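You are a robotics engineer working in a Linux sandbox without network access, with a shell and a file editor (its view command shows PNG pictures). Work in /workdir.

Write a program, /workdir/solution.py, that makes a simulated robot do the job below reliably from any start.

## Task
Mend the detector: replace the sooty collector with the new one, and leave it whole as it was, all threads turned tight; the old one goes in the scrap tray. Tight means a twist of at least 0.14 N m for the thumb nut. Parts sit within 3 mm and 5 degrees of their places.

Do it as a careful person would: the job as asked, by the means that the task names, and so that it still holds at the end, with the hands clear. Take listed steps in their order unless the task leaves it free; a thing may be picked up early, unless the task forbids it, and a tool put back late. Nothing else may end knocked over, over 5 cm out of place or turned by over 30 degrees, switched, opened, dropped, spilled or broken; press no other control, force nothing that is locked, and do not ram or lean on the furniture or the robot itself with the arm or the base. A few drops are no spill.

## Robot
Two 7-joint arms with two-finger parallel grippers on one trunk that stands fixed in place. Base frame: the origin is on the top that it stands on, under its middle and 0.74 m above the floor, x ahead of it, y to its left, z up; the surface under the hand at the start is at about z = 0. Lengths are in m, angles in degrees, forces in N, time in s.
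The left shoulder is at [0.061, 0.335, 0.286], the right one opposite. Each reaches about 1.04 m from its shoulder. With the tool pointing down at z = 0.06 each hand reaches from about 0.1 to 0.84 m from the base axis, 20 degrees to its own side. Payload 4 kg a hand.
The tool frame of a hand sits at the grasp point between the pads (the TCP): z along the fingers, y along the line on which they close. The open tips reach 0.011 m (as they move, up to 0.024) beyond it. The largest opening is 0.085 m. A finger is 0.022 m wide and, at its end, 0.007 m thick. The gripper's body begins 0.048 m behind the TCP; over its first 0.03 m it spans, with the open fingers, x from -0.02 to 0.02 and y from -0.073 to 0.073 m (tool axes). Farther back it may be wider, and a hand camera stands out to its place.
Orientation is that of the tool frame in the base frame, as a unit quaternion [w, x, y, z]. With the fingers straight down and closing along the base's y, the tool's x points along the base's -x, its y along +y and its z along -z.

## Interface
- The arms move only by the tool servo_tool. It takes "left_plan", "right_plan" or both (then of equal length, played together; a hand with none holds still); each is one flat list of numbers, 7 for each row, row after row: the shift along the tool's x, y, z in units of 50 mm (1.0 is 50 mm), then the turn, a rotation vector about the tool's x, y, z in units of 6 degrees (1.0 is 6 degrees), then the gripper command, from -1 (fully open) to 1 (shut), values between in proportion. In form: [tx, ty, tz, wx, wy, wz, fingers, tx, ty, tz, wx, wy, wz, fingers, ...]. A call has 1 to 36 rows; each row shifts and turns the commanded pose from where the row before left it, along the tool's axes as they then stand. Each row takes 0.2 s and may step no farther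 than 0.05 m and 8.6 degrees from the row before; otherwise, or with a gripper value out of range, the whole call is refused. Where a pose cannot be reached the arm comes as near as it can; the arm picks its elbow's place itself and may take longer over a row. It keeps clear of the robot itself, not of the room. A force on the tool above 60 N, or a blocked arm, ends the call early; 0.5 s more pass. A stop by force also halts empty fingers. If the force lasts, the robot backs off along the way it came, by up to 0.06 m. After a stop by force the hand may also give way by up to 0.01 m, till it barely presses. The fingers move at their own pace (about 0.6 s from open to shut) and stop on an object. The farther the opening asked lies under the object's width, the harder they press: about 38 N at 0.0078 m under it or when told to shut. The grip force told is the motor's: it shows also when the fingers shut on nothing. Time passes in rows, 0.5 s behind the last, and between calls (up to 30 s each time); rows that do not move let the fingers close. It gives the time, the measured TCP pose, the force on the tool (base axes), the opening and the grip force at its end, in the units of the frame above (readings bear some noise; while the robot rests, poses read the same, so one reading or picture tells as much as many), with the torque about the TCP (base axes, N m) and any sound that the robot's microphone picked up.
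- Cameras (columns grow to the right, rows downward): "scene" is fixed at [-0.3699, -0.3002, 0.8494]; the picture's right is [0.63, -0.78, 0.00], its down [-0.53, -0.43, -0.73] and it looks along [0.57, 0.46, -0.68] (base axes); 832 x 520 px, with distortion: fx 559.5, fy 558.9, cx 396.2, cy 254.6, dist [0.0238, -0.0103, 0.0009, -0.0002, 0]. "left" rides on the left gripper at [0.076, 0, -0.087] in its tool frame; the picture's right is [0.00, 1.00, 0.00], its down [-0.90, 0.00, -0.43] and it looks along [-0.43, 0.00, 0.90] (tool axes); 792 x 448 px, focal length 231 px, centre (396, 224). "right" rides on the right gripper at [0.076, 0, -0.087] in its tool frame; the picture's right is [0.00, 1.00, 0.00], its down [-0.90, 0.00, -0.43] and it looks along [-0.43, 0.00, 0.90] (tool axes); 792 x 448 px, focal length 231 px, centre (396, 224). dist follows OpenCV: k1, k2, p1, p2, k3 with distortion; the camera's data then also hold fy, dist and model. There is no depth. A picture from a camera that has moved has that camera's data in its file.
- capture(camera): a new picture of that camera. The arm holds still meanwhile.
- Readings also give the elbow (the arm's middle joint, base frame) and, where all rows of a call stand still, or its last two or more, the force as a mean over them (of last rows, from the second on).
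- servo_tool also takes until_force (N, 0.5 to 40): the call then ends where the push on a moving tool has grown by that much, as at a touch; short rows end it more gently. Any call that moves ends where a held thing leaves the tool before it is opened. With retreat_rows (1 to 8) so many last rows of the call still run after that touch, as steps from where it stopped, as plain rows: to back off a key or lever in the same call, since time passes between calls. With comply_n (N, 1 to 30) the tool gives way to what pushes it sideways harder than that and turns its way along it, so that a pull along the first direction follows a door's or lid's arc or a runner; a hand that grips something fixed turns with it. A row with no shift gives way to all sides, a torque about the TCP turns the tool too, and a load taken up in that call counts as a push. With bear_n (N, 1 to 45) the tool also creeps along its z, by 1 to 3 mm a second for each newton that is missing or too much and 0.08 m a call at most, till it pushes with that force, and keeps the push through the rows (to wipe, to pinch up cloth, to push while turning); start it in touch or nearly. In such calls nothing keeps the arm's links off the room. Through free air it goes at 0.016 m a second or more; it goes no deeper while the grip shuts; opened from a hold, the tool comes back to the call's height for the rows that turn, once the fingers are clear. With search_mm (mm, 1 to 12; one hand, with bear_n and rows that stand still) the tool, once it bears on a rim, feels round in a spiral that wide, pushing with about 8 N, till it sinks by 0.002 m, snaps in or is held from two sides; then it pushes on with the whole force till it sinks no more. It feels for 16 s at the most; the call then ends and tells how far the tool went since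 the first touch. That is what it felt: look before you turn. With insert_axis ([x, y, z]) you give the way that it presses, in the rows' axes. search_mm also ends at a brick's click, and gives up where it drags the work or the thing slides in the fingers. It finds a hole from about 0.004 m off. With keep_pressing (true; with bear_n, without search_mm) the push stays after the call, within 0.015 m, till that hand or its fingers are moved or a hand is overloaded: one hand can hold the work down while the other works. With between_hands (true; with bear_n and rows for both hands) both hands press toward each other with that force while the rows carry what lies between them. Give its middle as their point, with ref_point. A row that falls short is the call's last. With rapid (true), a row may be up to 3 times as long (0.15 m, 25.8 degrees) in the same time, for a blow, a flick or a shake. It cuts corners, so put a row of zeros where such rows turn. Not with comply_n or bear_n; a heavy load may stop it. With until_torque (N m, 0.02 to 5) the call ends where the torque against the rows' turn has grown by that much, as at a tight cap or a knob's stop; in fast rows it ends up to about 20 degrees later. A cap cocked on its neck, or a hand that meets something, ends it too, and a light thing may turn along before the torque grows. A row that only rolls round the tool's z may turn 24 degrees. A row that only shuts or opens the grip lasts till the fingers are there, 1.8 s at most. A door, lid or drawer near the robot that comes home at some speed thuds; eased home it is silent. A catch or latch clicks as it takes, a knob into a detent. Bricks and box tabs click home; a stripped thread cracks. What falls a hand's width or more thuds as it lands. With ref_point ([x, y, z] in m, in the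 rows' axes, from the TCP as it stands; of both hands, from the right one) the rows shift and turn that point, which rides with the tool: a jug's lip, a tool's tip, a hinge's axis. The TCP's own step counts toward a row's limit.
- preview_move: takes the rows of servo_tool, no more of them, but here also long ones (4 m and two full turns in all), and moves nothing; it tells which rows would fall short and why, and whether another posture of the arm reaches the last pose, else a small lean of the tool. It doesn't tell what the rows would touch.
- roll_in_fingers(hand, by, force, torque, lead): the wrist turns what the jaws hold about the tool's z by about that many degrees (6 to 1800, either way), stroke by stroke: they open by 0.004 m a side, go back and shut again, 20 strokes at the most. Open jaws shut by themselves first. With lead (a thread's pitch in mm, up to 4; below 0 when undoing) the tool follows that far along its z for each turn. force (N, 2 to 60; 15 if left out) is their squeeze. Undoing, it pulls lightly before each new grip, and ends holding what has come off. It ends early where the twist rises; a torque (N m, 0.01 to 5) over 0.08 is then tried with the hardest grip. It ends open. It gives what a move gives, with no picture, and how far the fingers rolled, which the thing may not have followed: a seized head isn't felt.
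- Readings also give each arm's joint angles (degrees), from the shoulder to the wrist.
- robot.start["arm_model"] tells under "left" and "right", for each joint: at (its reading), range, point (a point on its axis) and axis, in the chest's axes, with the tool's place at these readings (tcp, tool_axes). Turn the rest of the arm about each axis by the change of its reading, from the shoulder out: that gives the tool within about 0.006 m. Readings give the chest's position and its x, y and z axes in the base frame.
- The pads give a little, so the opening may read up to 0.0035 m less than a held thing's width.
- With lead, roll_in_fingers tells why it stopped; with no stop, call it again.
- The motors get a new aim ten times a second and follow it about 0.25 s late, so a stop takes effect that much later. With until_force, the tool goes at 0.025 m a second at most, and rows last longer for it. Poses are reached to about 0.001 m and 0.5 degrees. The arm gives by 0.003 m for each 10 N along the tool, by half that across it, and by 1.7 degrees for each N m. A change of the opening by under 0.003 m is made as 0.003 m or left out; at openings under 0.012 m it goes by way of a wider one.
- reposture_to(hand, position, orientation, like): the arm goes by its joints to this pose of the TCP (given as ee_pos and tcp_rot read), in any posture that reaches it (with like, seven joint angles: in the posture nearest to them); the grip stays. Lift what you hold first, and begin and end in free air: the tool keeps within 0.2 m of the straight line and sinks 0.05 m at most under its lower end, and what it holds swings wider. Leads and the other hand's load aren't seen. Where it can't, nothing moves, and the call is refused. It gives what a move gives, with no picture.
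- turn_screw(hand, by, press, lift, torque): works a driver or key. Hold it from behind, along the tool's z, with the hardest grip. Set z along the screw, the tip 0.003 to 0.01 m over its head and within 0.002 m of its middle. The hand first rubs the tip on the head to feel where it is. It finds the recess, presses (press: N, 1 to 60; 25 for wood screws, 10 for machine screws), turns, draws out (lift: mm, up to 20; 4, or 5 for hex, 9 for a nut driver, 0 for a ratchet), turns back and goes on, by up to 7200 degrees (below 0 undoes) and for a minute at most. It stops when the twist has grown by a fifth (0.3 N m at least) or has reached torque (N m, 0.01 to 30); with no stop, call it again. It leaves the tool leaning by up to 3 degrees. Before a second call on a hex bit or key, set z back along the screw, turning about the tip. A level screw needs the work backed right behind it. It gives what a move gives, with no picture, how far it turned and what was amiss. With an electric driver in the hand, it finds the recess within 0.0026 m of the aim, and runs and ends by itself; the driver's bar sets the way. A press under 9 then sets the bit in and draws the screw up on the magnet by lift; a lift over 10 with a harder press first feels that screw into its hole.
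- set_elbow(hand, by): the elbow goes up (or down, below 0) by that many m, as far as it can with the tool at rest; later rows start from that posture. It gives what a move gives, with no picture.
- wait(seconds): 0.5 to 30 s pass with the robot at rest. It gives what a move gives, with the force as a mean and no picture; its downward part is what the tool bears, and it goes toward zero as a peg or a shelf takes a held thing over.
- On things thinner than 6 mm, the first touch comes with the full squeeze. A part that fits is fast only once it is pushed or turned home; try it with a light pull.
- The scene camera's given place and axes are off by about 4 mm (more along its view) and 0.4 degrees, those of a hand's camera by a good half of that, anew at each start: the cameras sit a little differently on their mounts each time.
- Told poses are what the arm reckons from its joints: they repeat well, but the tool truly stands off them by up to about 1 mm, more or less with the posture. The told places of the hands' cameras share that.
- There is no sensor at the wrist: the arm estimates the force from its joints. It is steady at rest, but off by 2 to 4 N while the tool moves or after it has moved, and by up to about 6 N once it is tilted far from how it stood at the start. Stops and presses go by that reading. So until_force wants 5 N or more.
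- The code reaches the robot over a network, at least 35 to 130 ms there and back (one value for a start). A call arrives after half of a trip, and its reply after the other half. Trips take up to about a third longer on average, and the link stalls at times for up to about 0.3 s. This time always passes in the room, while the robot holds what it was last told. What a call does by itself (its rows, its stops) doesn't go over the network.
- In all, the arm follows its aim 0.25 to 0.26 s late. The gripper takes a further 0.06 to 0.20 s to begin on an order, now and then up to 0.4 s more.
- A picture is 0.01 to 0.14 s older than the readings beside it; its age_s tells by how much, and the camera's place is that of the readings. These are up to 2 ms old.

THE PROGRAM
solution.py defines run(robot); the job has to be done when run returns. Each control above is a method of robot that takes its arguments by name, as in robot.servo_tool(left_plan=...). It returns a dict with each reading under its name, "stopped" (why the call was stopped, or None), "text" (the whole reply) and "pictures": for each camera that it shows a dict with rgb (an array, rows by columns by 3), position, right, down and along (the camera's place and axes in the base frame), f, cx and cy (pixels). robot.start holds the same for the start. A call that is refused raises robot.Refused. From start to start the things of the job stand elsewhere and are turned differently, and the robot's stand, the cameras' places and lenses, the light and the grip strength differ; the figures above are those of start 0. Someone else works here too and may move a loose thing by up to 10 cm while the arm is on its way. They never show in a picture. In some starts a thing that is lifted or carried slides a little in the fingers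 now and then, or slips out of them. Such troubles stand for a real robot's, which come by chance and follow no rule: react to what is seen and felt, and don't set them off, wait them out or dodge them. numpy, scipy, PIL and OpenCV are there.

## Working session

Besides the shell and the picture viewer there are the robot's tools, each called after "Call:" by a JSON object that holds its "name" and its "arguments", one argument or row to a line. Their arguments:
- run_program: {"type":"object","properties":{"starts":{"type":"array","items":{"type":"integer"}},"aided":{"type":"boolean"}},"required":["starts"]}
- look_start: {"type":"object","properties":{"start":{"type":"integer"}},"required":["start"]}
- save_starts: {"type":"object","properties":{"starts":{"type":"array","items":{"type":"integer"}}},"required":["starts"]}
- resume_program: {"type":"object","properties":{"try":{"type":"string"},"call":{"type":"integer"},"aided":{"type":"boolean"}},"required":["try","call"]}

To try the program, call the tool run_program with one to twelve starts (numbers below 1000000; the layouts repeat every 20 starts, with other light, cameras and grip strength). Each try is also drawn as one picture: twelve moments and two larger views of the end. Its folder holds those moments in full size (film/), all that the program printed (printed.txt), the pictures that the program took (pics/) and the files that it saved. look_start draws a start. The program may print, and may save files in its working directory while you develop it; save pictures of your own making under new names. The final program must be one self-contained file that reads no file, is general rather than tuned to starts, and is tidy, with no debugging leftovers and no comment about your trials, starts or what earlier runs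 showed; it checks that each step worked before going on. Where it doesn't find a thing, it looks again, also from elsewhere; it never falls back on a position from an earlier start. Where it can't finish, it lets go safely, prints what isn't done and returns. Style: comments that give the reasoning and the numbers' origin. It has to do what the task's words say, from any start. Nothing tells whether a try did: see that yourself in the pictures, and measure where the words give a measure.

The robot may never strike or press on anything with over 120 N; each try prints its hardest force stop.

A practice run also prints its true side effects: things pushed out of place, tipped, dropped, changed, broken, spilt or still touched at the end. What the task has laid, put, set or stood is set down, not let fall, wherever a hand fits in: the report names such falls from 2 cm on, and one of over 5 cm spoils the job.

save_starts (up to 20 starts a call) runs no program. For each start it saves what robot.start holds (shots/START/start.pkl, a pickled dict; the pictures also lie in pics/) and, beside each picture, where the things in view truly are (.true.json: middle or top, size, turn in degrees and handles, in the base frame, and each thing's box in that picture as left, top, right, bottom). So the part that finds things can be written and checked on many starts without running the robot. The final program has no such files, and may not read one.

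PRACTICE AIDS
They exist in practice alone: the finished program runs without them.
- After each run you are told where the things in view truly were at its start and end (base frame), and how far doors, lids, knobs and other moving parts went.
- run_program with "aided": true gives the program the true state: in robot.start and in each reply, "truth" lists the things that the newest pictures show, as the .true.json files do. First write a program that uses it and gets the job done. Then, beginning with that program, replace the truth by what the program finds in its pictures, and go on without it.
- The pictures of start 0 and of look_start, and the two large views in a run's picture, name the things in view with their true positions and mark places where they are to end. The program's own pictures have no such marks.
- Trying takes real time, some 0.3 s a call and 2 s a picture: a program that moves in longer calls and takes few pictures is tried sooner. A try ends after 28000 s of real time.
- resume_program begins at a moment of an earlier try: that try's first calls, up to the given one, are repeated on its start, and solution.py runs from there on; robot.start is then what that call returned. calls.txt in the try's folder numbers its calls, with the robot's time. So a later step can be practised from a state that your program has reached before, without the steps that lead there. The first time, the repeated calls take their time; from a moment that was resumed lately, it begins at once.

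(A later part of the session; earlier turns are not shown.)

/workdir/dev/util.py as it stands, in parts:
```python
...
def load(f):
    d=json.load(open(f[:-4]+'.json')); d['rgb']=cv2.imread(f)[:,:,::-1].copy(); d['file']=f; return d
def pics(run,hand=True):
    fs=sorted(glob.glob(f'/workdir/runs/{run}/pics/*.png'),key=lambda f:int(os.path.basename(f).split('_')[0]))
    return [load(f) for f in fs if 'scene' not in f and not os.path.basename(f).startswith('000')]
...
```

```bash
cd /workdir; cut -c1-260 runs/017_start19/log.txt | head -30; grep -c . runs/017_start19/calls.txt; head -c 1500 runs/017_start19/calls.txt
```

```text
0 t=0 STEP finding the parts
      T 
2    reply ["left joints allow a turn about the tool's z of: [60.0, -290.0]"]
5    reply ["left joints allow a turn about the tool's z of: [150.0, -240.0]"]
8    reply ["left joints allow a turn about the tool's z of: [80.0, -320.0]"]
11    reply ["left joints allow a turn about the tool's z of: [0.0, -360.0]"]
13 t=14    preview left hand would fall short: row 2, 3, 4, 5, 6 (row 2: joint 6, 7 at its end (1 is at the s houlder); short by 0.001 m and 15.0 degrees; another posture of the arm reaches the last p
14 t=14    preview left hand would fall short: row 3, 4, 5, 6, 7, 8, 9, 10 (row 3: joint 6, 7 at its end (1 i s at the shoulder); short by 0.01 m and 0.0 degrees; another posture of the arm reaches th
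15 t=14    preview left hand would fall short: row 2, 3, 4, 5, 6 (row 2: joint 6, 7 at its end (1 is at the s houlder); short by 0.001 m and 16.0 degrees; another posture of the arm reaches the last p
16 t=14    preview left hand would fall short: row 3, 4, 5, 6, 7, 8, 9 (row 3: joint 6, 7 at its end (1 is at  the shoulder); short by 0.01 m and 0.0 degrees; another posture of the arm reaches the la
17 t=14    preview left hand would fall short: row 2, 3, 4, 5, 6 (row 2: joint 6, 7 at its end (1 is at the s houlder); short by 0.001 m and 22.0 degrees; another posture of the arm reaches the last p
18 t=14    preview left hand would fall short: row 3, 4, 5, 6, 7, 8, 9, 10 (row 3: joint 6, 7 at its end (1 i s at the shoulder); short by 0.01 m and 0.0 degrees; another posture of the arm reaches th
19 t=14    preview left hand would fall short: row 2, 3, 4, 5 (row 2: joint 6, 7 at its end (1 is at the shou lder); short by 0.002 m and 18.0 degrees; another posture of the arm reaches the last pose
20 t=14    preview left hand would fall short: row 3, 4, 5, 6, 7, 8, 9 (row 3: joint 6, 7 at its end (1 is at  the shoulder); short by 0.01 m and 0.0 degrees; another posture of the arm reaches the la
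21 t=14    preview left hand would fall short: row 2, 3, 4, 5, 6 (row 2: joint 6, 7 at its end (1 is at the s houlder); short by 0.001 m and 16.0 degrees; another posture of the arm reaches the last p
22 t=14    preview left hand would fall short: row 3, 4, 5, 6, 7, 8, 9 (row 3: joint 6, 7 at its end (1 is at  the shoulder); short by 0.01 m and 0.0 degrees; another posture of the arm reaches the la
23 t=14    preview left hand would fall short: row 2, 3, 4, 5, 6 (row 2: joint 6, 7 at its end (1 is at the s houlder); short by 0.001 m and 23.0 degrees; another posture of the arm reaches the last p
24 t=14    preview left hand would fall short: row 3, 4, 5, 6, 7, 8, 9 (row 3: joint 6, 7 at its end (1 is at  the shoulder); short by 0.01 m and 0.0 degrees; another posture of the arm reaches the la
25 t=14    preview left hand would fall short: row 2, 3, 4, 5, 6, 7 (row 2: joint 6, 7 at its end (1 is at th e shoulder); short by 0.001 m and 19.0 degrees; another posture of the arm reaches the las
26 t=14    preview left hand would fall short: row 3, 4, 5, 6, 7, 8, 9, 10, 11 (row 3: joint 6, 7 at its end  (1 is at the shoulder); short by 0.01 m and 0.0 degrees; another posture of the arm reache
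27 t=14    preview left hand would fall short: row 2, 3, 4, 5 (row 2: joint 6, 7 at its end (1 is at the shou lder); short by 0.001 m and 19.0 degrees; another posture of the arm reaches the last pose
28 t=14    preview left hand would fall short: row 3, 4, 5, 6, 7, 8 (row 3: joint 6, 7 at its end (1 is at th e shoulder); short by 0.01 m and 0.0 degrees; another posture of the arm reaches the last 
29 t=14    preview left hand would fall short: row 2, 3, 4 (row 2: joint 6, 7 at its end (1 is at the shoulde r); short by 0.001 m and 25.0 degrees; another posture of the arm reaches the last pose)
30 t=14    preview left hand would fall short: row 3, 4, 5, 6, 7, 8 (row 3: joint 6, 7 at its end (1 is at th e shoulder); short by 0.01 m and 0.0 degrees; another posture of the arm reaches the last 
31 t=14    preview left hand would fall short: row 2, 3, 4, 5, 6 (row 2: joint 6, 7 at its end (1 is at the s houlder); short by 0.001 m and 24.0 degrees; another posture of the arm reaches the last p
32 t=14    preview left hand would fall short: row 3, 4, 5, 6, 7, 8, 9 (row 3: joint 6, 7 at its end (1 is at  the shoulder); short by 0.01 m and 0.0 degrees; another posture of the arm reaches the la
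33 t=14    preview left hand would fall short: row 2, 3, 4, 5, 6, 7 (row 2: joint 6, 7 at its end (1 is at th e shoulder); short by 0.001 m and 19.0 degrees; another posture of the arm reaches the las
34 t=14    preview left hand would fall short: row 3, 4, 5, 6, 7, 8, 9, 10 (row 3: joint 6, 7 at its end (1 i s at the shoulder); short by 0.01 m and 0.0 degrees; another posture of the arm reaches th
35 t=14    preview left hand would fall short: row 2, 3, 4, 5 (row 2: joint 6, 7 at its end (1 is at the shou lder); short by 0.001 m and 19.0 degrees; another posture of the arm reaches the last pose
36 t=14    preview left hand would fall short: row 3, 4, 5, 6, 7, 8 (row 3: joint 6, 7 at its end (1 is at th e shoulder); short by 0.01 m and 0.0 degrees; another posture of the arm reaches the last 
43
1 0.1 s preview_move
2 2.8 s servo_tool
3 2.9 s capture
4 4.1 s preview_move
5 6.8 s servo_tool
6 6.9 s capture
7 7.3 s preview_move
8 10.5 s servo_tool
9 10.5 s capture
10 10.9 s preview_move
11 13.8 s servo_tool
12 13.9 s capture
13 14.3 s preview_move
14 14.3 s preview_move
15 14.4 s preview_move
16 14.5 s preview_move
17 14.6 s preview_move
18 14.7 s preview_move
19 14.7 s preview_move
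20 14.8 s preview_move
21 14.9 s preview_move
22 14.9 s preview_move
23 15.0 s preview_move
24 15.1 s preview_move
25 15.2 s preview_move
26 15.2 s preview_move
27 15.3 s preview_move
28 15.4 s preview_move
29 15.4 s preview_move
30 15.5 s preview_move
31 15.6 s preview_move
32 15.6 s preview_move
33 15.7 s preview_move
34 15.8 s preview_move
35 15.8 s preview_move
36 15.9 s preview_move
37 16.0 s preview_move
38 16.0 s preview_move
39 16.1 s preview_move
40 16.2 s preview_move
41 16.3 s preview_move
42 16.3 s preview_move
43 17.7 s servo_tool
```

```bash
cd /workdir; python - <<'EOF'
import pickle
for s in (0,1,5,19):
    st=pickle.load(open(f'shots/{s}/start.pkl','rb'))
    print(s,st['left_joint angles'],st['right_joint angles'],st['left_ee_pos'],st['right_ee_pos'])
    print([l for l in st['text'].split('\n') if 'allow' in l])
    print(st['arm_model']['left']['joints'][6] if 'joints' in st['arm_model']['left'] else st['arm_model']['left'].keys())
    print(st['arm_model']['right']['joints'][6])
EOF
python - <<'EOF'
import sys; sys.path.insert(0,'/workdir/dev')
from util import *
for p in pics('017_start19'): print(p['file'][-14:],p['position'],np.degrees(np.arctan2(-p['right'][0],p['right'][1])).round())
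EOF
```

```text
0 [13.4, 12.1, 41.3, 78.9, -8.0, 91.9, -153.1] [49.4, 24.9, -0.4, 76.2, 0.1, 78.9, 130.3] [0.4346, 0.4521, 0.3963] [0.374, 0.0408, 0.2975]
[]
dict_keys(['at', 'range', 'point', 'axis', 'slides', 'tcp', 'tool_axes'])
s/003_left.png [0.1036, 0.0005, 0.417] 0.0
s/007_left.png [-0.0134, -0.1507, 0.2477] 11.0
s/010_left.png [0.0264, -0.067, 0.2475] -64.0
s/014_left.png [0.1165, -0.0851, 0.2478] -139.0Traceback (most recent call last):
  File "<stdin>", line 7, in <module>
KeyError: 'joints'
```

```bash
cd /workdir && ls && wc -l src/*.py dev/*.py && cat build.sh && cat src/a_head.py src/b_parts.py
```

```text
__pycache__
build.sh
dev
pics
runs
shots
solution.py
src
start0
   44 src/a_head.py
   27 src/b_parts.py
  229 src/c_vision.py
  140 src/d_hand.py
  108 src/e_bench.py
  585 src/f_job.py
   64 dev/base.py
   11 dev/e1.py
   37 dev/e10.py
   13 dev/e11.py
   21 dev/e12.py
   22 dev/e13.py
   15 dev/e14.py
   18 dev/e2.py
   14 dev/e3.py
    8 dev/e4.py
   21 dev/e5.py
   35 dev/e6.py
   14 dev/e7.py
   24 dev/e8.py
   28 dev/e9.py
   15 dev/mont.py
   42 dev/shim.py
   14 dev/util.py
   55 dev/v1.py
   25 dev/v2.py
 1629 total
#!/bin/bash
cd /workdir; cat src/[a-f]_*.py "$@" > solution.py; python -m py_compile solution.py && wc -l solution.py
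"""Replace the sooty collector of the flame detector and put the detector together again.

From the bottom up the detector is: base, lower insulator ring, collector, upper ring, chimney,
clamp plate and two thumb nuts. One hand takes it apart down to the collector, stands the parts on
bare table, sets the old collector into the scrap tray and builds the stack up again on the new one.
All places come from the camera on that hand. Lengths are in m and angles in degrees.
"""
from dataclasses import dataclass, field

import cv2
import numpy as np
from scipy import ndimage
from scipy.optimize import least_squares
from scipy.spatial.transform import Rotation

UP = np.array([0.0, 0.0, 1.0])


class Failure(Exception):
    """A step that could not be done; the text says which."""


def turn(axis, degrees):
    return Rotation.from_euler(axis, degrees, degrees=True).as_matrix()


def heading(degrees):
    """The level unit vectors at these angles from the base's x."""
    a = np.radians(degrees)
    return np.stack([np.cos(a), np.sin(a), np.zeros_like(a)], axis=-1)


def wrap(degrees, period=360.0):
    return (degrees + period / 2) % period - period / 2


def at_height(point, z):
    return np.array([point[0], point[1], z])


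def apart(a, b):
    """The distance of two points as seen from above."""
    return float(np.hypot(a[0] - b[0], a[1] - b[1]))


# ------------------------------------------------------------------------------------------------
# The parts. Sizes were measured with the hand camera and the jaws; heights count from a part's foot.
# ------------------------------------------------------------------------------------------------

@dataclass(frozen=True)
class Kind:
    name: str
    height: float
    radius: float      # of its widest section (the plate: half its width)
    width: float       # what the jaws read when they hold it
    grip: float        # height of the TCP when it is held; the tips reach 0.023 below the TCP
    seat: float        # height of its foot above the table when it is in place on the detector
    channel: str       # the colour channel in which it stands out
    rims: tuple = ()   # circles on its top face: (radius, +1 if it gets brighter outward, else -1)


NUT = Kind("thumb nut", 0.014, 0.011, 0.0216, 0.0265, 0.090, "brass", ((0.003, 1), (0.0107, -1)))
PLATE = Kind("clamp plate", 0.010, 0.021, 0.042, 0.0245, 0.080, "brass")
CHIMNEY = Kind("chimney", 0.066, 0.022, 0.028, 0.068, 0.050, "grey", ((0.0093, 1), (0.014, -1)))
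RING = Kind("insulator ring", 0.014, 0.015, 0.0292, 0.026, 0.059, "grey", ((0.0085, 1), (0.015, -1)))
COLLECTOR = Kind("collector", 0.044, 0.013, 0.0152, 0.046, 0.048, "grey", ((0.0052, 1), (0.008, -1)))

PLATE_SIZE = np.array([0.128, 0.042])
STUD_OFFSET = 0.050                       # each stud from the detector's axis
TRAY_SIZE, TRAY_RIM, TRAY_FLOOR = np.array([0.130, 0.100]), 0.026, 0.004
```

```bash
cd /workdir && cat src/c_vision.py
```

```text
# ------------------------------------------------------------------------------------------------
# Seeing. There is no depth, but every part has a flat top at a known height, so pictures are
# resampled onto level planes, where its rims are true circles of known size.
# ------------------------------------------------------------------------------------------------

class Patch:
    """A level grid of points around a centre; rows run along y, columns along x."""

    def __init__(self, centre, half, step):
        self.step = step
        n = int(np.ceil(half / step))
        self.origin = np.array(centre[:2], float) - n * step
        line = np.arange(2 * n + 1) * step
        self.xy = np.stack(np.meshgrid(line, line), axis=-1) + self.origin

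    def at(self, z):
        return np.dstack([self.xy, np.full(self.xy.shape[:2], z)])

    def lookup(self, grid, points):
        """The values of a grid over this patch at the nearest cells to these points."""
        cell = np.clip(np.rint((points[..., :2] - self.origin) / self.step), 0, len(grid) - 1).astype(int)
        return grid[cell[..., 1], cell[..., 0]]

    def disc(self, radius):
        size = 2 * int(round(radius / self.step)) + 1
        return cv2.getStructuringElement(cv2.MORPH_ELLIPSE, (size, size))


class View:
    """A picture of the hand camera. `mount` is how the camera truly sits against its told place:
    a shift and a rotation vector in the camera's axes, one array shared by all views of a hand."""

    def __init__(self, picture, mount, table_colour=None):
        rgb = picture["rgb"].astype(np.float32)
        # The grey table fills most of the upper half of a picture, so it sets white and exposure.
        self.table_colour = np.median(rgb[:220], axis=(0, 1)) if table_colour is None else table_colour
        r, g, b = np.moveaxis(rgb / self.table_colour.astype(np.float32), 2, 0)
        self.channels = {"grey": (r + g + b) / 3, "brass": (r + g) / 2 - b, "red": r - g}
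        self.told = np.array(picture["position"], float)
        axes = np.array([picture["right"], picture["down"], picture["along"]]).T
        self.axes = Rotation.from_matrix(axes).as_matrix()
        self.focal, self.centre = picture["f"], np.array([picture["cx"], picture["cy"]])
        self.mount = mount

    @property
    def eye(self):
        return self.told + self.axes @ self.mount[:3]

    def project(self, points):
        q = (points - self.eye) @ (self.axes @ Rotation.from_rotvec(self.mount[3:]).as_matrix())
        return q[..., :2] / np.maximum(q[..., 2:], 1e-3) * self.focal + self.centre

    def sample(self, channel, points):
        """A channel at a 2-D array of points; NaN where they lie outside the picture."""
        uv = self.project(points).astype(np.float32)
        return cv2.remap(self.channels[channel], uv[..., 0], uv[..., 1], cv2.INTER_CUBIC,
                         borderMode=cv2.BORDER_CONSTANT, borderValue=np.nan)

    def pixel(self, point):
        """The width of a pixel at this point."""
        return float(np.linalg.norm(point - self.eye)) / self.focal


def rim_score(view, kind, foot, patch):
    """For each point of the patch, from -1 to 1: how well an upright part there would match."""
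    top = foot + kind.height
    flat = view.sample(kind.channel, patch.at(top))
    gap = max(0.0012, 0.9 * view.pixel(at_height(view.eye, top)))   # far enough to span the blur
    directions = heading(np.arange(0, 360, 18.0))[:, :2]

    def shifted(offset):
        move = np.float32([[1, 0, offset[0] / patch.step], [0, 1, offset[1] / patch.step]])
        return cv2.warpAffine(flat, move, flat.shape[::-1], flags=cv2.INTER_LINEAR | cv2.WARP_INVERSE_MAP,
                              borderMode=cv2.BORDER_REPLICATE)

    score = np.zeros_like(flat)
    for radius, sign in kind.rims:
        for direction in directions:
            step = shifted((radius + gap) * direction) - shifted((radius - gap) * direction)
            # Saturating at a tenth of the table's brightness keeps one glint from outvoting the rest.
            score += np.nan_to_num(np.tanh(sign * step / 0.1))
    return score / (len(kind.rims) * len(directions))


def peaks(score, patch, count, spacing=0.012):
    """The highest local maxima as (score, point)."""
    rows, cols = np.nonzero(score >= cv2.dilate(score, patch.disc(spacing)))
    best = np.argsort(-score[rows, cols])[:count]
    return [(float(score[rows[i], cols[i]]), patch.xy[rows[i], cols[i]]) for i in best]


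def find_rectangle(mask, patch, size):
    """Where a rectangle is best filled by the mask and clear of it all round: (score, point, yaw)."""
    border = 0.012
    local = Patch((0, 0), np.hypot(*size) / 2 + 2 * border, patch.step).xy
    best = (-1.0, None, None)
    for yaw in np.arange(0, 180, 4.0):
        outside = (np.abs(local @ turn("z", yaw)[:2, :2]) - size / 2).max(axis=-1)
        inner, outer = outside < 0, (outside > border / 2) & (outside < 1.5 * border)
        kernel = (inner / inner.sum() - outer / outer.sum()).astype(np.float32)
        score = cv2.filter2D(mask.astype(np.float32), -1, kernel, borderType=cv2.BORDER_CONSTANT)
        cell = np.unravel_index(score.argmax(), score.shape)
        if score[cell] > best[0]:
            best = (float(score[cell]), patch.xy[cell], yaw)
    return best


def tinted(view, patch, z, channel, sign):
    """1 where the plane at height z is strongly coloured (blue plate, red tray), else 0;
    a half where the black gripper or the picture's border hides it."""
    points = patch.at(z)
    grey, tint = (np.nan_to_num(view.sample(name, points)) for name in ("grey", channel))
    return np.where(sign * tint > 0.6 * grey + 0.05, 1.0, np.where(grey < 0.4, 0.5, 0.0))


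def outline(kind, view, place):
    """The edges of a part at place = (x, y, foot, yaw): points, outward normals and signs."""
    centre, top = at_height(place, place[2]), place[2] + kind.height
    if kind.rims:
        normals = heading(np.arange(0, 360, 7.5))
        points = [at_height(centre, top) + radius * normals for radius, _ in kind.rims]
        signs = np.repeat([sign for _, sign in kind.rims], len(normals))
        return np.vstack(points), np.tile(normals, (len(points), 1)), signs
    points, normals = [], []
    for quarter, count in enumerate((10, 24, 10, 24)):
        normal, along = heading(place[3] + 90.0 * quarter), heading(place[3] + 90.0 * quarter + 90)
        out, length = np.roll(PLATE_SIZE, quarter) / 2
        middle = centre + out * normal
        # The plate's sides are blue too: where one faces the camera, blue ends at its lower edge.
        middle[2] = place[2] if normal @ (view.eye - middle) > 0 else top
        points.append(middle + np.linspace(-0.9, 0.9, count)[:, None] * length * along)
        normals.append(np.tile(normal, (count, 1)))
    return np.vstack(points), np.vstack(normals), np.ones(68)


class Edges:
    """The picture's edges next to a part's outline, looked for within `reach` across it."""

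    def __init__(self, view, kind, place, reach):
        self.view, self.kind = view, kind
        points, normals, signs = outline(kind, view, place)
        step, margin = 0.0001, 8
        offsets = np.arange(-round(reach / step) - margin, round(reach / step) + margin + 1) * step
        profiles = view.sample(kind.channel, points[:, None] + offsets[:, None] * normals[:, None])
        slopes = np.nan_to_num(ndimage.gaussian_filter1d(profiles, 3, axis=1, order=1, mode="nearest"))
        slopes = (slopes * signs[:, None])[:, margin:-margin]
        best = slopes.argmax(axis=1)
        found = points + offsets[best + margin, None] * normals
        self.pixels = view.project(found)
        tangents = view.project(found + step * np.cross(UP, normals)) - self.pixels
        self.across = tangents[:, ::-1] * [1, -1] / np.maximum(np.linalg.norm(tangents, axis=1), 1e-9)[:, None]
        self.outward = np.sign(((view.project(found + step * normals) - self.pixels) * self.across).sum(axis=1))
        self.signs = signs
        # An edge counts in full from 8 % of the table's brightness a pixel; grain makes about 2 %.
        contrast = slopes.max(axis=1) / step * view.pixel(points[0])
        self.weights = np.clip(contrast / 0.08, 0, 1) * ((best > 0) & (best < slopes.shape[1] - 1))

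    def misses(self, place, bloom):
        """In pixels. Blur makes bright faces look wider all round, by `bloom` pixels."""
        gaps = ((self.view.project(outline(self.kind, self.view, place)[0]) - self.pixels) * self.across).sum(axis=1)
        return gaps - bloom * self.signs * self.outward


def fit(views, kind, place, foot_doubt=0.0002):
    """Refine place = (x, y, foot, yaw) on the edges. Returns it and the share of edges that agree."""
    start = np.array([*place, 0.0])
    doubt = np.array([0.02, 0.02, foot_doubt, 20.0, 0.3])
    x = start
    for reach in (0.002, 0.0012) if kind.rims else (0.006, 0.003, 0.0012):
        edges = [Edges(view, kind, x[:4], reach) for view in views]

        def residuals(v):
            return np.concatenate([e.weights * e.misses(v[:4], v[4]) for e in edges] + [(v - start) / doubt])

        x = least_squares(residuals, x, loss="soft_l1", f_scale=0.3, x_scale=doubt).x
    return x[:4], float(np.mean([e.weights * (np.abs(e.misses(x[:4], x[4])) < 0.7) for e in edges]))


def calibrate(views, centre, yaw):
    """Fit the camera's mount together with the places of both nuts and the chimney.

    Turning the hand about the vertical shows the mount's sideways error; the studs' known
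    distance gives the scale and with it the camera's height. Returns the three places and the
    share of edges that agree.
    """
    kinds, mount = (NUT, NUT, CHIMNEY), views[0].mount
    spots = [centre + side * STUD_OFFSET * heading(yaw)[:2] for side in (-1, 1, 0)]
    # Each picture alone first, as the raw mount may be off by more than an edge search reaches.
    edges = []
    for view in views:
        for kind, spot in zip(kinds, spots):
            patch = Patch(spot, 0.014 + kind.radius, 0.001)
            score = rim_score(view, kind, kind.seat, patch)
            score[np.linalg.norm(patch.xy - spot, axis=-1) > 0.014] = -1
            seen, _ = fit([view], kind, (*peaks(score, patch, 1)[0][1], kind.seat, 0), foot_doubt=0.004)
            edges.append(Edges(view, kind, seen, 0.0012))

    def places(x):
        return [(*x[6 + 2 * i:8 + 2 * i], kind.seat, 0) for i, kind in enumerate(kinds)]

    def misses(x):
        mount[:] = x[:6]
        return [e.misses(places(x)[i % 3], x[12]) for i, e in enumerate(edges)]

    def residuals(x):
        span = np.linalg.norm(x[6:8] - x[8:10]) - 2 * STUD_OFFSET
        priors = np.r_[x[:3] / 0.004, x[3:6] / 0.005, span / 0.00005, x[12] / 0.3]
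        return np.concatenate([e.weights * m for e, m in zip(edges, misses(x))] + [priors])

    x = least_squares(residuals, np.r_[mount, np.ravel(spots), 0], loss="soft_l1", f_scale=0.3,
                      x_scale=np.r_[np.full(12, 0.001), 0.3]).x
    agree = np.mean([e.weights * (np.abs(m) < 0.7) for e, m in zip(edges, misses(x))])
    return [np.array(place) for place in places(x)], float(agree)


def bare_table(view, patch, seed):
    """Where the picture shows smooth grey table that hangs together with the cells in `seed`."""
    grey = cv2.GaussianBlur(view.channels["grey"], (0, 0), 1.2)
    slope = np.hypot(cv2.Sobel(grey, cv2.CV_32F, 1, 0), cv2.Sobel(grey, cv2.CV_32F, 0, 1)) / 8
    tint = cv2.GaussianBlur(np.hypot(view.channels["brass"], view.channels["red"]), (0, 0), 1.5)
    # Shadows and sheen change the table by under 2 % a pixel; the gripper is under 40 % as bright.
    view.channels["smooth"] = np.float32((slope < 0.02 * np.maximum(grey, 0.7)) & (tint < 0.15) & (grey > 0.4))
    with np.errstate(invalid="ignore"):
        smooth = np.uint8(view.sample("smooth", patch.at(0.0)) > 0.5)
    # Opening cuts the narrow necks through which the table would leak into other pale faces.
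    _, labels = cv2.connectedComponents(cv2.morphologyEx(smooth, cv2.MORPH_OPEN, patch.disc(0.010)))
    return np.isin(labels, np.unique(labels[seed])) & (labels > 0)
```

```bash
cd /workdir && cat src/d_hand.py src/e_bench.py
```

```text
# ------------------------------------------------------------------------------------------------
# The hand. A pose is (x, y, z, yaw, pitch): fingers down, leaned by pitch about the line on which
# they close, then turned by yaw about the vertical. Yaw is not wrapped, as the wrist winds up.
# ------------------------------------------------------------------------------------------------

SHUT = 1.0
TIPS = 0.024          # how far the fingertips reach beyond the TCP when they are nearly shut
TOUCH = 6.0           # N; the force estimate wanders by 2 to 4 N while the arm moves


class Slipped(Exception):
    """The part is not, or no longer, between the fingers."""


def orientation(pose):
    return turn("z", pose[3]) @ np.diag([-1.0, 1.0, -1.0]) @ turn("y", pose[4])


def raised(pose, z):
    return np.r_[pose[:2], z, pose[3:]]


def between(start, end, step, degrees):
    """Evenly spaced poses from start (left out) to end."""
    count = max(np.linalg.norm((end - start)[:3]) / step, np.linalg.norm((end - start)[3:]) / degrees, 1)
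    return list(np.linspace(start, end, int(np.ceil(count)) + 1)[1:])


def box_points(low, high, spacing=0.008):
    """Points all over the faces of a box."""
    lines = [np.linspace(a, b, int(np.ceil((b - a) / spacing)) + 1) for a, b in zip(low, high)]
    points = np.stack(np.meshgrid(*lines), axis=-1).reshape(-1, 3)
    return points[(np.isclose(points, low) | np.isclose(points, high)).any(axis=1)]


def hand_points(opening):
    """The hand's surface in its own frame, by the robot's data sheet and a little generous."""
    half = opening / 2
    wrist = [0.047 * heading(np.arange(0, 360, 15.0)) - z * UP for z in np.arange(0.078, 0.3, 0.025)]
    return np.vstack([box_points((-0.011, -half - 0.008, -0.018), (0.011, half + 0.008, TIPS)),   # pads
                      box_points((-0.02, -half - 0.031, -0.048), (0.02, half + 0.031, -0.018)),   # links
                      box_points((-0.02, -0.073, -0.09), (0.02, 0.073, -0.048)),                  # body
                      box_points((0.04, -0.047, -0.125), (0.095, 0.047, -0.078), 0.012),          # camera
                      *wrist])


class Hand:
    def __init__(self, robot, side):
        self.robot, self.side = robot, side
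        self.shoulder = np.array([0.061, 0.335 if side == "left" else -0.335, 0.286])
        self.mount = np.zeros(6)
        self.table_colour = None
        self.fingers = -1.0
        self.expected_width = None      # set while something is carried
        self.pose = np.zeros(5)
        self.read(robot.start)

    def read(self, reply):
        w, x, y, z = reply[self.side + "_tcp_rot"]
        self.axes = Rotation.from_quat([x, y, z, w]).as_matrix()
        yaw = np.degrees(np.arctan2(-self.axes[0, 1], self.axes[1, 1]))
        pitch = np.degrees(np.arctan2(self.axes[2, 0], -self.axes[2, 2]))
        self.pose = np.r_[reply[self.side + "_ee_pos"], self.pose[3] + wrap(yaw - self.pose[3]), pitch]
        self.opening = reply[self.side + "_opening"]
        self.last_joint = reply[self.side + "_joint angles"][6]
        self.stopped = reply.get("stopped")

    def look(self):
        view = View(self.robot.capture(camera=self.side)["pictures"][self.side], self.mount, self.table_colour)
        self.table_colour = view.table_colour
        return view

    def row(self, shift=(0, 0, 0), degrees=(0, 0, 0)):
        return [float(v) for v in (*np.divide(shift, 0.05), *np.divide(degrees, 6.0), self.fingers)]

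    def rows_through(self, poses):
        position, axes, rows = self.pose[:3], self.axes, []
        for pose in poses:
            goal = orientation(pose)
            rows.append(self.row(axes.T @ (pose[:3] - position),
                                 Rotation.from_matrix(axes.T @ goal).as_rotvec(degrees=True)))
            position, axes = pose[:3], goal
        return rows

    def play(self, rows, **options):
        """Run the rows; True if the robot ended them early."""
        for first in range(0, len(rows), 36):
            plan = [value for row in rows[first:first + 36] for value in row]
            self.read(self.robot.servo_tool(**{self.side + "_plan": plan}, **options))
            if self.expected_width and self.opening < self.expected_width - 0.005:
                self.expected_width = None
                raise Slipped
            if self.stopped:
                return True
        return False

    def move(self, *corners, step=0.04):
        """Through free air, resting for a row at each corner so that it isn't cut."""
        poses = [self.pose]
        for corner in corners:
            poses += between(poses[-1], corner, step, 7.5) + [corner]
        if self.play(self.rows_through(poses[1:-1])):
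            raise Failure(f"the arm was stopped on its way: {self.stopped}")

    def feel(self, z, force=TOUCH, step=0.003, over=None):
        """Straight up or down to z, above the pose `over`; True if it met something before."""
        goal = raised(self.pose if over is None else over, z)
        return self.play(self.rows_through(between(self.pose, goal, step, 7.5)), until_force=force)

    def set_opening(self, opening):
        """Shut with the full force for None, else go to that opening."""
        self.expected_width = None
        fingers = SHUT if opening is None else 1 - 2 * opening / 0.085
        if fingers != self.fingers:
            self.fingers = fingers
            self.play([self.row()])

    def can_follow(self, corners):
        """Whether the robot itself finds the whole way in reach and clear of its own body."""
        poses = [self.pose]
        for corner in corners:
            poses += between(poses[-1], corner, 0.08, 35.0)
        plan = [value for row in self.rows_through(poses[1:]) for value in row]
        try:
            return "fall short" not in self.robot.preview_move(**{self.side + "_plan": plan})["text"]
        except self.robot.Refused:
            return False

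    def wrist_turn(self, pose):
        """The last joint's angle to expect at a pose: it makes up for the arm's swing as well."""
        swing = [np.degrees(np.arctan2(*(p[:2] - self.shoulder[:2])[::-1])) for p in (pose, self.pose)]
        return self.last_joint + pose[3] - self.pose[3] - wrap(swing[0] - swing[1])

    def may_reach(self, pose):
        """A quick guess before the robot is asked. The wrist, 0.31 behind the TCP, can't come nearer
        to the shoulder than 0.243 (the elbow's limit) nor go farther than 0.73."""
        wrist = pose[:3] - 0.31 * orientation(pose)[:, 2]
        return 0.255 < np.linalg.norm(wrist - self.shoulder) < 0.68 and abs(self.wrist_turn(pose)) < 155


# ------------------------------------------------------------------------------------------------
# The bench: what stands where, as a map of heights that the hand has to stay above.
# ------------------------------------------------------------------------------------------------

@dataclass(eq=False)
class Part:
    kind: Kind
    name: str
    place: np.ndarray          # (x, y, foot, yaw) where it was last seen or set down
    seated: bool = True        # on the detector


class Clearance:
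    """How far a set of points stays from everything in a map of heights."""

    MARGINS = (0.002, 0.004, 0.007, 0.010, 0.015, 0.022)

    def __init__(self, patch, heights):
        self.patch = patch
        grown = [cv2.dilate(heights, patch.disc(margin)) for margin in self.MARGINS]
        self.maps = np.dstack([np.where(g > 0, g + margin, -0.001) for g, margin in zip(grown, self.MARGINS)])

    def of(self, points, pose):
        """The widest margin that these points of the hand's frame keep at a pose; 0 if none."""
        placed = points @ orientation(pose).T + pose[:3]
        kept = (self.patch.lookup(self.maps, placed) < placed[:, 2:]).all(axis=0)
        return max([0.0] + [margin for margin, ok in zip(self.MARGINS, kept) if ok])


class Bench:
    def __init__(self, centre, yaw):
        self.patch = Patch((0.15, 0.0), 0.5, 0.002)
        self.centre, self.yaw = centre, yaw        # the detector's axis and the line of its studs
        self.tray = None                           # (point, yaw)
        self.parts = []
        self.bare = np.zeros(self.patch.xy.shape[:2], bool)
        self.unknown = np.zeros(self.bare.shape, np.float32)

    def distance(self, centre, size=(0, 0), yaw=0.0):
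        """From each cell to a rectangle, or to a point."""
        local = (self.patch.xy - centre[:2]) @ turn("z", yaw)[:2, :2]
        return np.linalg.norm(np.maximum(np.abs(local) - np.divide(size, 2), 0), axis=-1)

    def known_heights(self, without=()):
        heights = np.zeros(self.bare.shape, np.float32)

        def add(height, centre, size=(0, 0), yaw=0.0, radius=0.0):
            covered = self.distance(np.asarray(centre), size, yaw) <= radius + self.patch.step / 2
            heights[covered] = np.maximum(heights[covered], height)

        # The robot: the post's foot, plate and mast, and the feet of both arms.
        add(0.07, (0.005, 0), radius=0.05)
        add(0.10, (-0.02, 0), (0.19, 0.06))
        add(0.60, (-0.045, 0), (0.10, 0), radius=0.018)
        for side in (-1, 1):
            add(0.60, (0.061, side * 0.335), radius=0.048)
        # The detector: block, ears, gas pipes (taken to be on both sides), socket and studs.
        add(0.030, self.centre, (0.140, 0.064), self.yaw)
        add(0.010, self.centre, (0.184, 0.022), self.yaw)
        add(0.022, self.centre, (0.060, 0.100), self.yaw)
        add(0.056, self.centre, radius=0.022)
        for side in (-1, 1):
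            add(0.099, self.centre + side * STUD_OFFSET * heading(self.yaw)[:2], radius=0.004)
        if self.tray:
            add(TRAY_RIM, self.tray[0], TRAY_SIZE, self.tray[1])
        for part in self.parts:
            if part not in without:
                top = part.place[2] + part.kind.height
                if part.kind is PLATE:
                    add(top, part.place, PLATE_SIZE, part.place[3])
                else:
                    add(top, part.place, radius=part.kind.radius)
        return heights

    def clearance(self, without=()):
        return Clearance(self.patch, np.maximum(self.known_heights(without), self.unknown))

    def map_table(self, views):
        """Find the bare table. Whatever else is large and not a known thing counts as a wall that
        leans back like the leaflet, which stands 0.265 high and 20 degrees off the vertical."""
        known = self.known_heights()
        around = self.distance(self.centre, (0.184, 0.064), self.yaw)
        explained = np.zeros_like(self.bare)
        for view in views:
            self.bare |= bare_table(view, self.patch, (around > 0.01) & (around < 0.03)) & (known == 0)
            for z in np.arange(0, 0.25, 0.008):
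                sight = self.patch.xy + (view.eye[:2] - self.patch.xy) * z / view.eye[2]
                explained |= self.patch.lookup(known, sight) > z
        explained = cv2.dilate(np.uint8(explained), self.patch.disc(0.008)) > 0
        walls = cv2.morphologyEx(np.uint8(~self.bare & ~explained), cv2.MORPH_OPEN, self.patch.disc(0.03))
        depth = cv2.distanceTransform(walls, cv2.DIST_L2, 5) * self.patch.step
        self.unknown = np.minimum(depth * np.tan(np.radians(72)), 0.275).astype(np.float32)

    def free_spots(self, kind, without):
        """Points of bare table to stand a part on, as (cost, point), the near and roomy ones first."""
        room = cv2.distanceTransform(np.uint8(self.bare), cv2.DIST_L2, 5) * self.patch.step
        room = np.minimum(room, self.distance(self.tray[0], TRAY_SIZE, self.tray[1]) - 0.01)
        for part in self.parts:
            if not part.seated and part not in without:
                # The open fingers and their links need 0.03 beside a part to take it again.
                size = PLATE_SIZE if part.kind is PLATE else np.full(2, 2 * part.kind.radius)
                room = np.minimum(room, self.distance(part.place, size, part.place[3]) - 0.02)
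        room -= PLATE_SIZE[0] / 2 if kind is PLATE else kind.radius + 0.005
        cost = self.distance(self.centre) - 3 * np.minimum(room, 0.03)
        cells = [cell for cell in np.argwhere(room > 0) if not (cell % 8).any()]
        return sorted(((cost[tuple(c)], self.patch.xy[tuple(c)]) for c in cells), key=lambda spot: spot[0])
```

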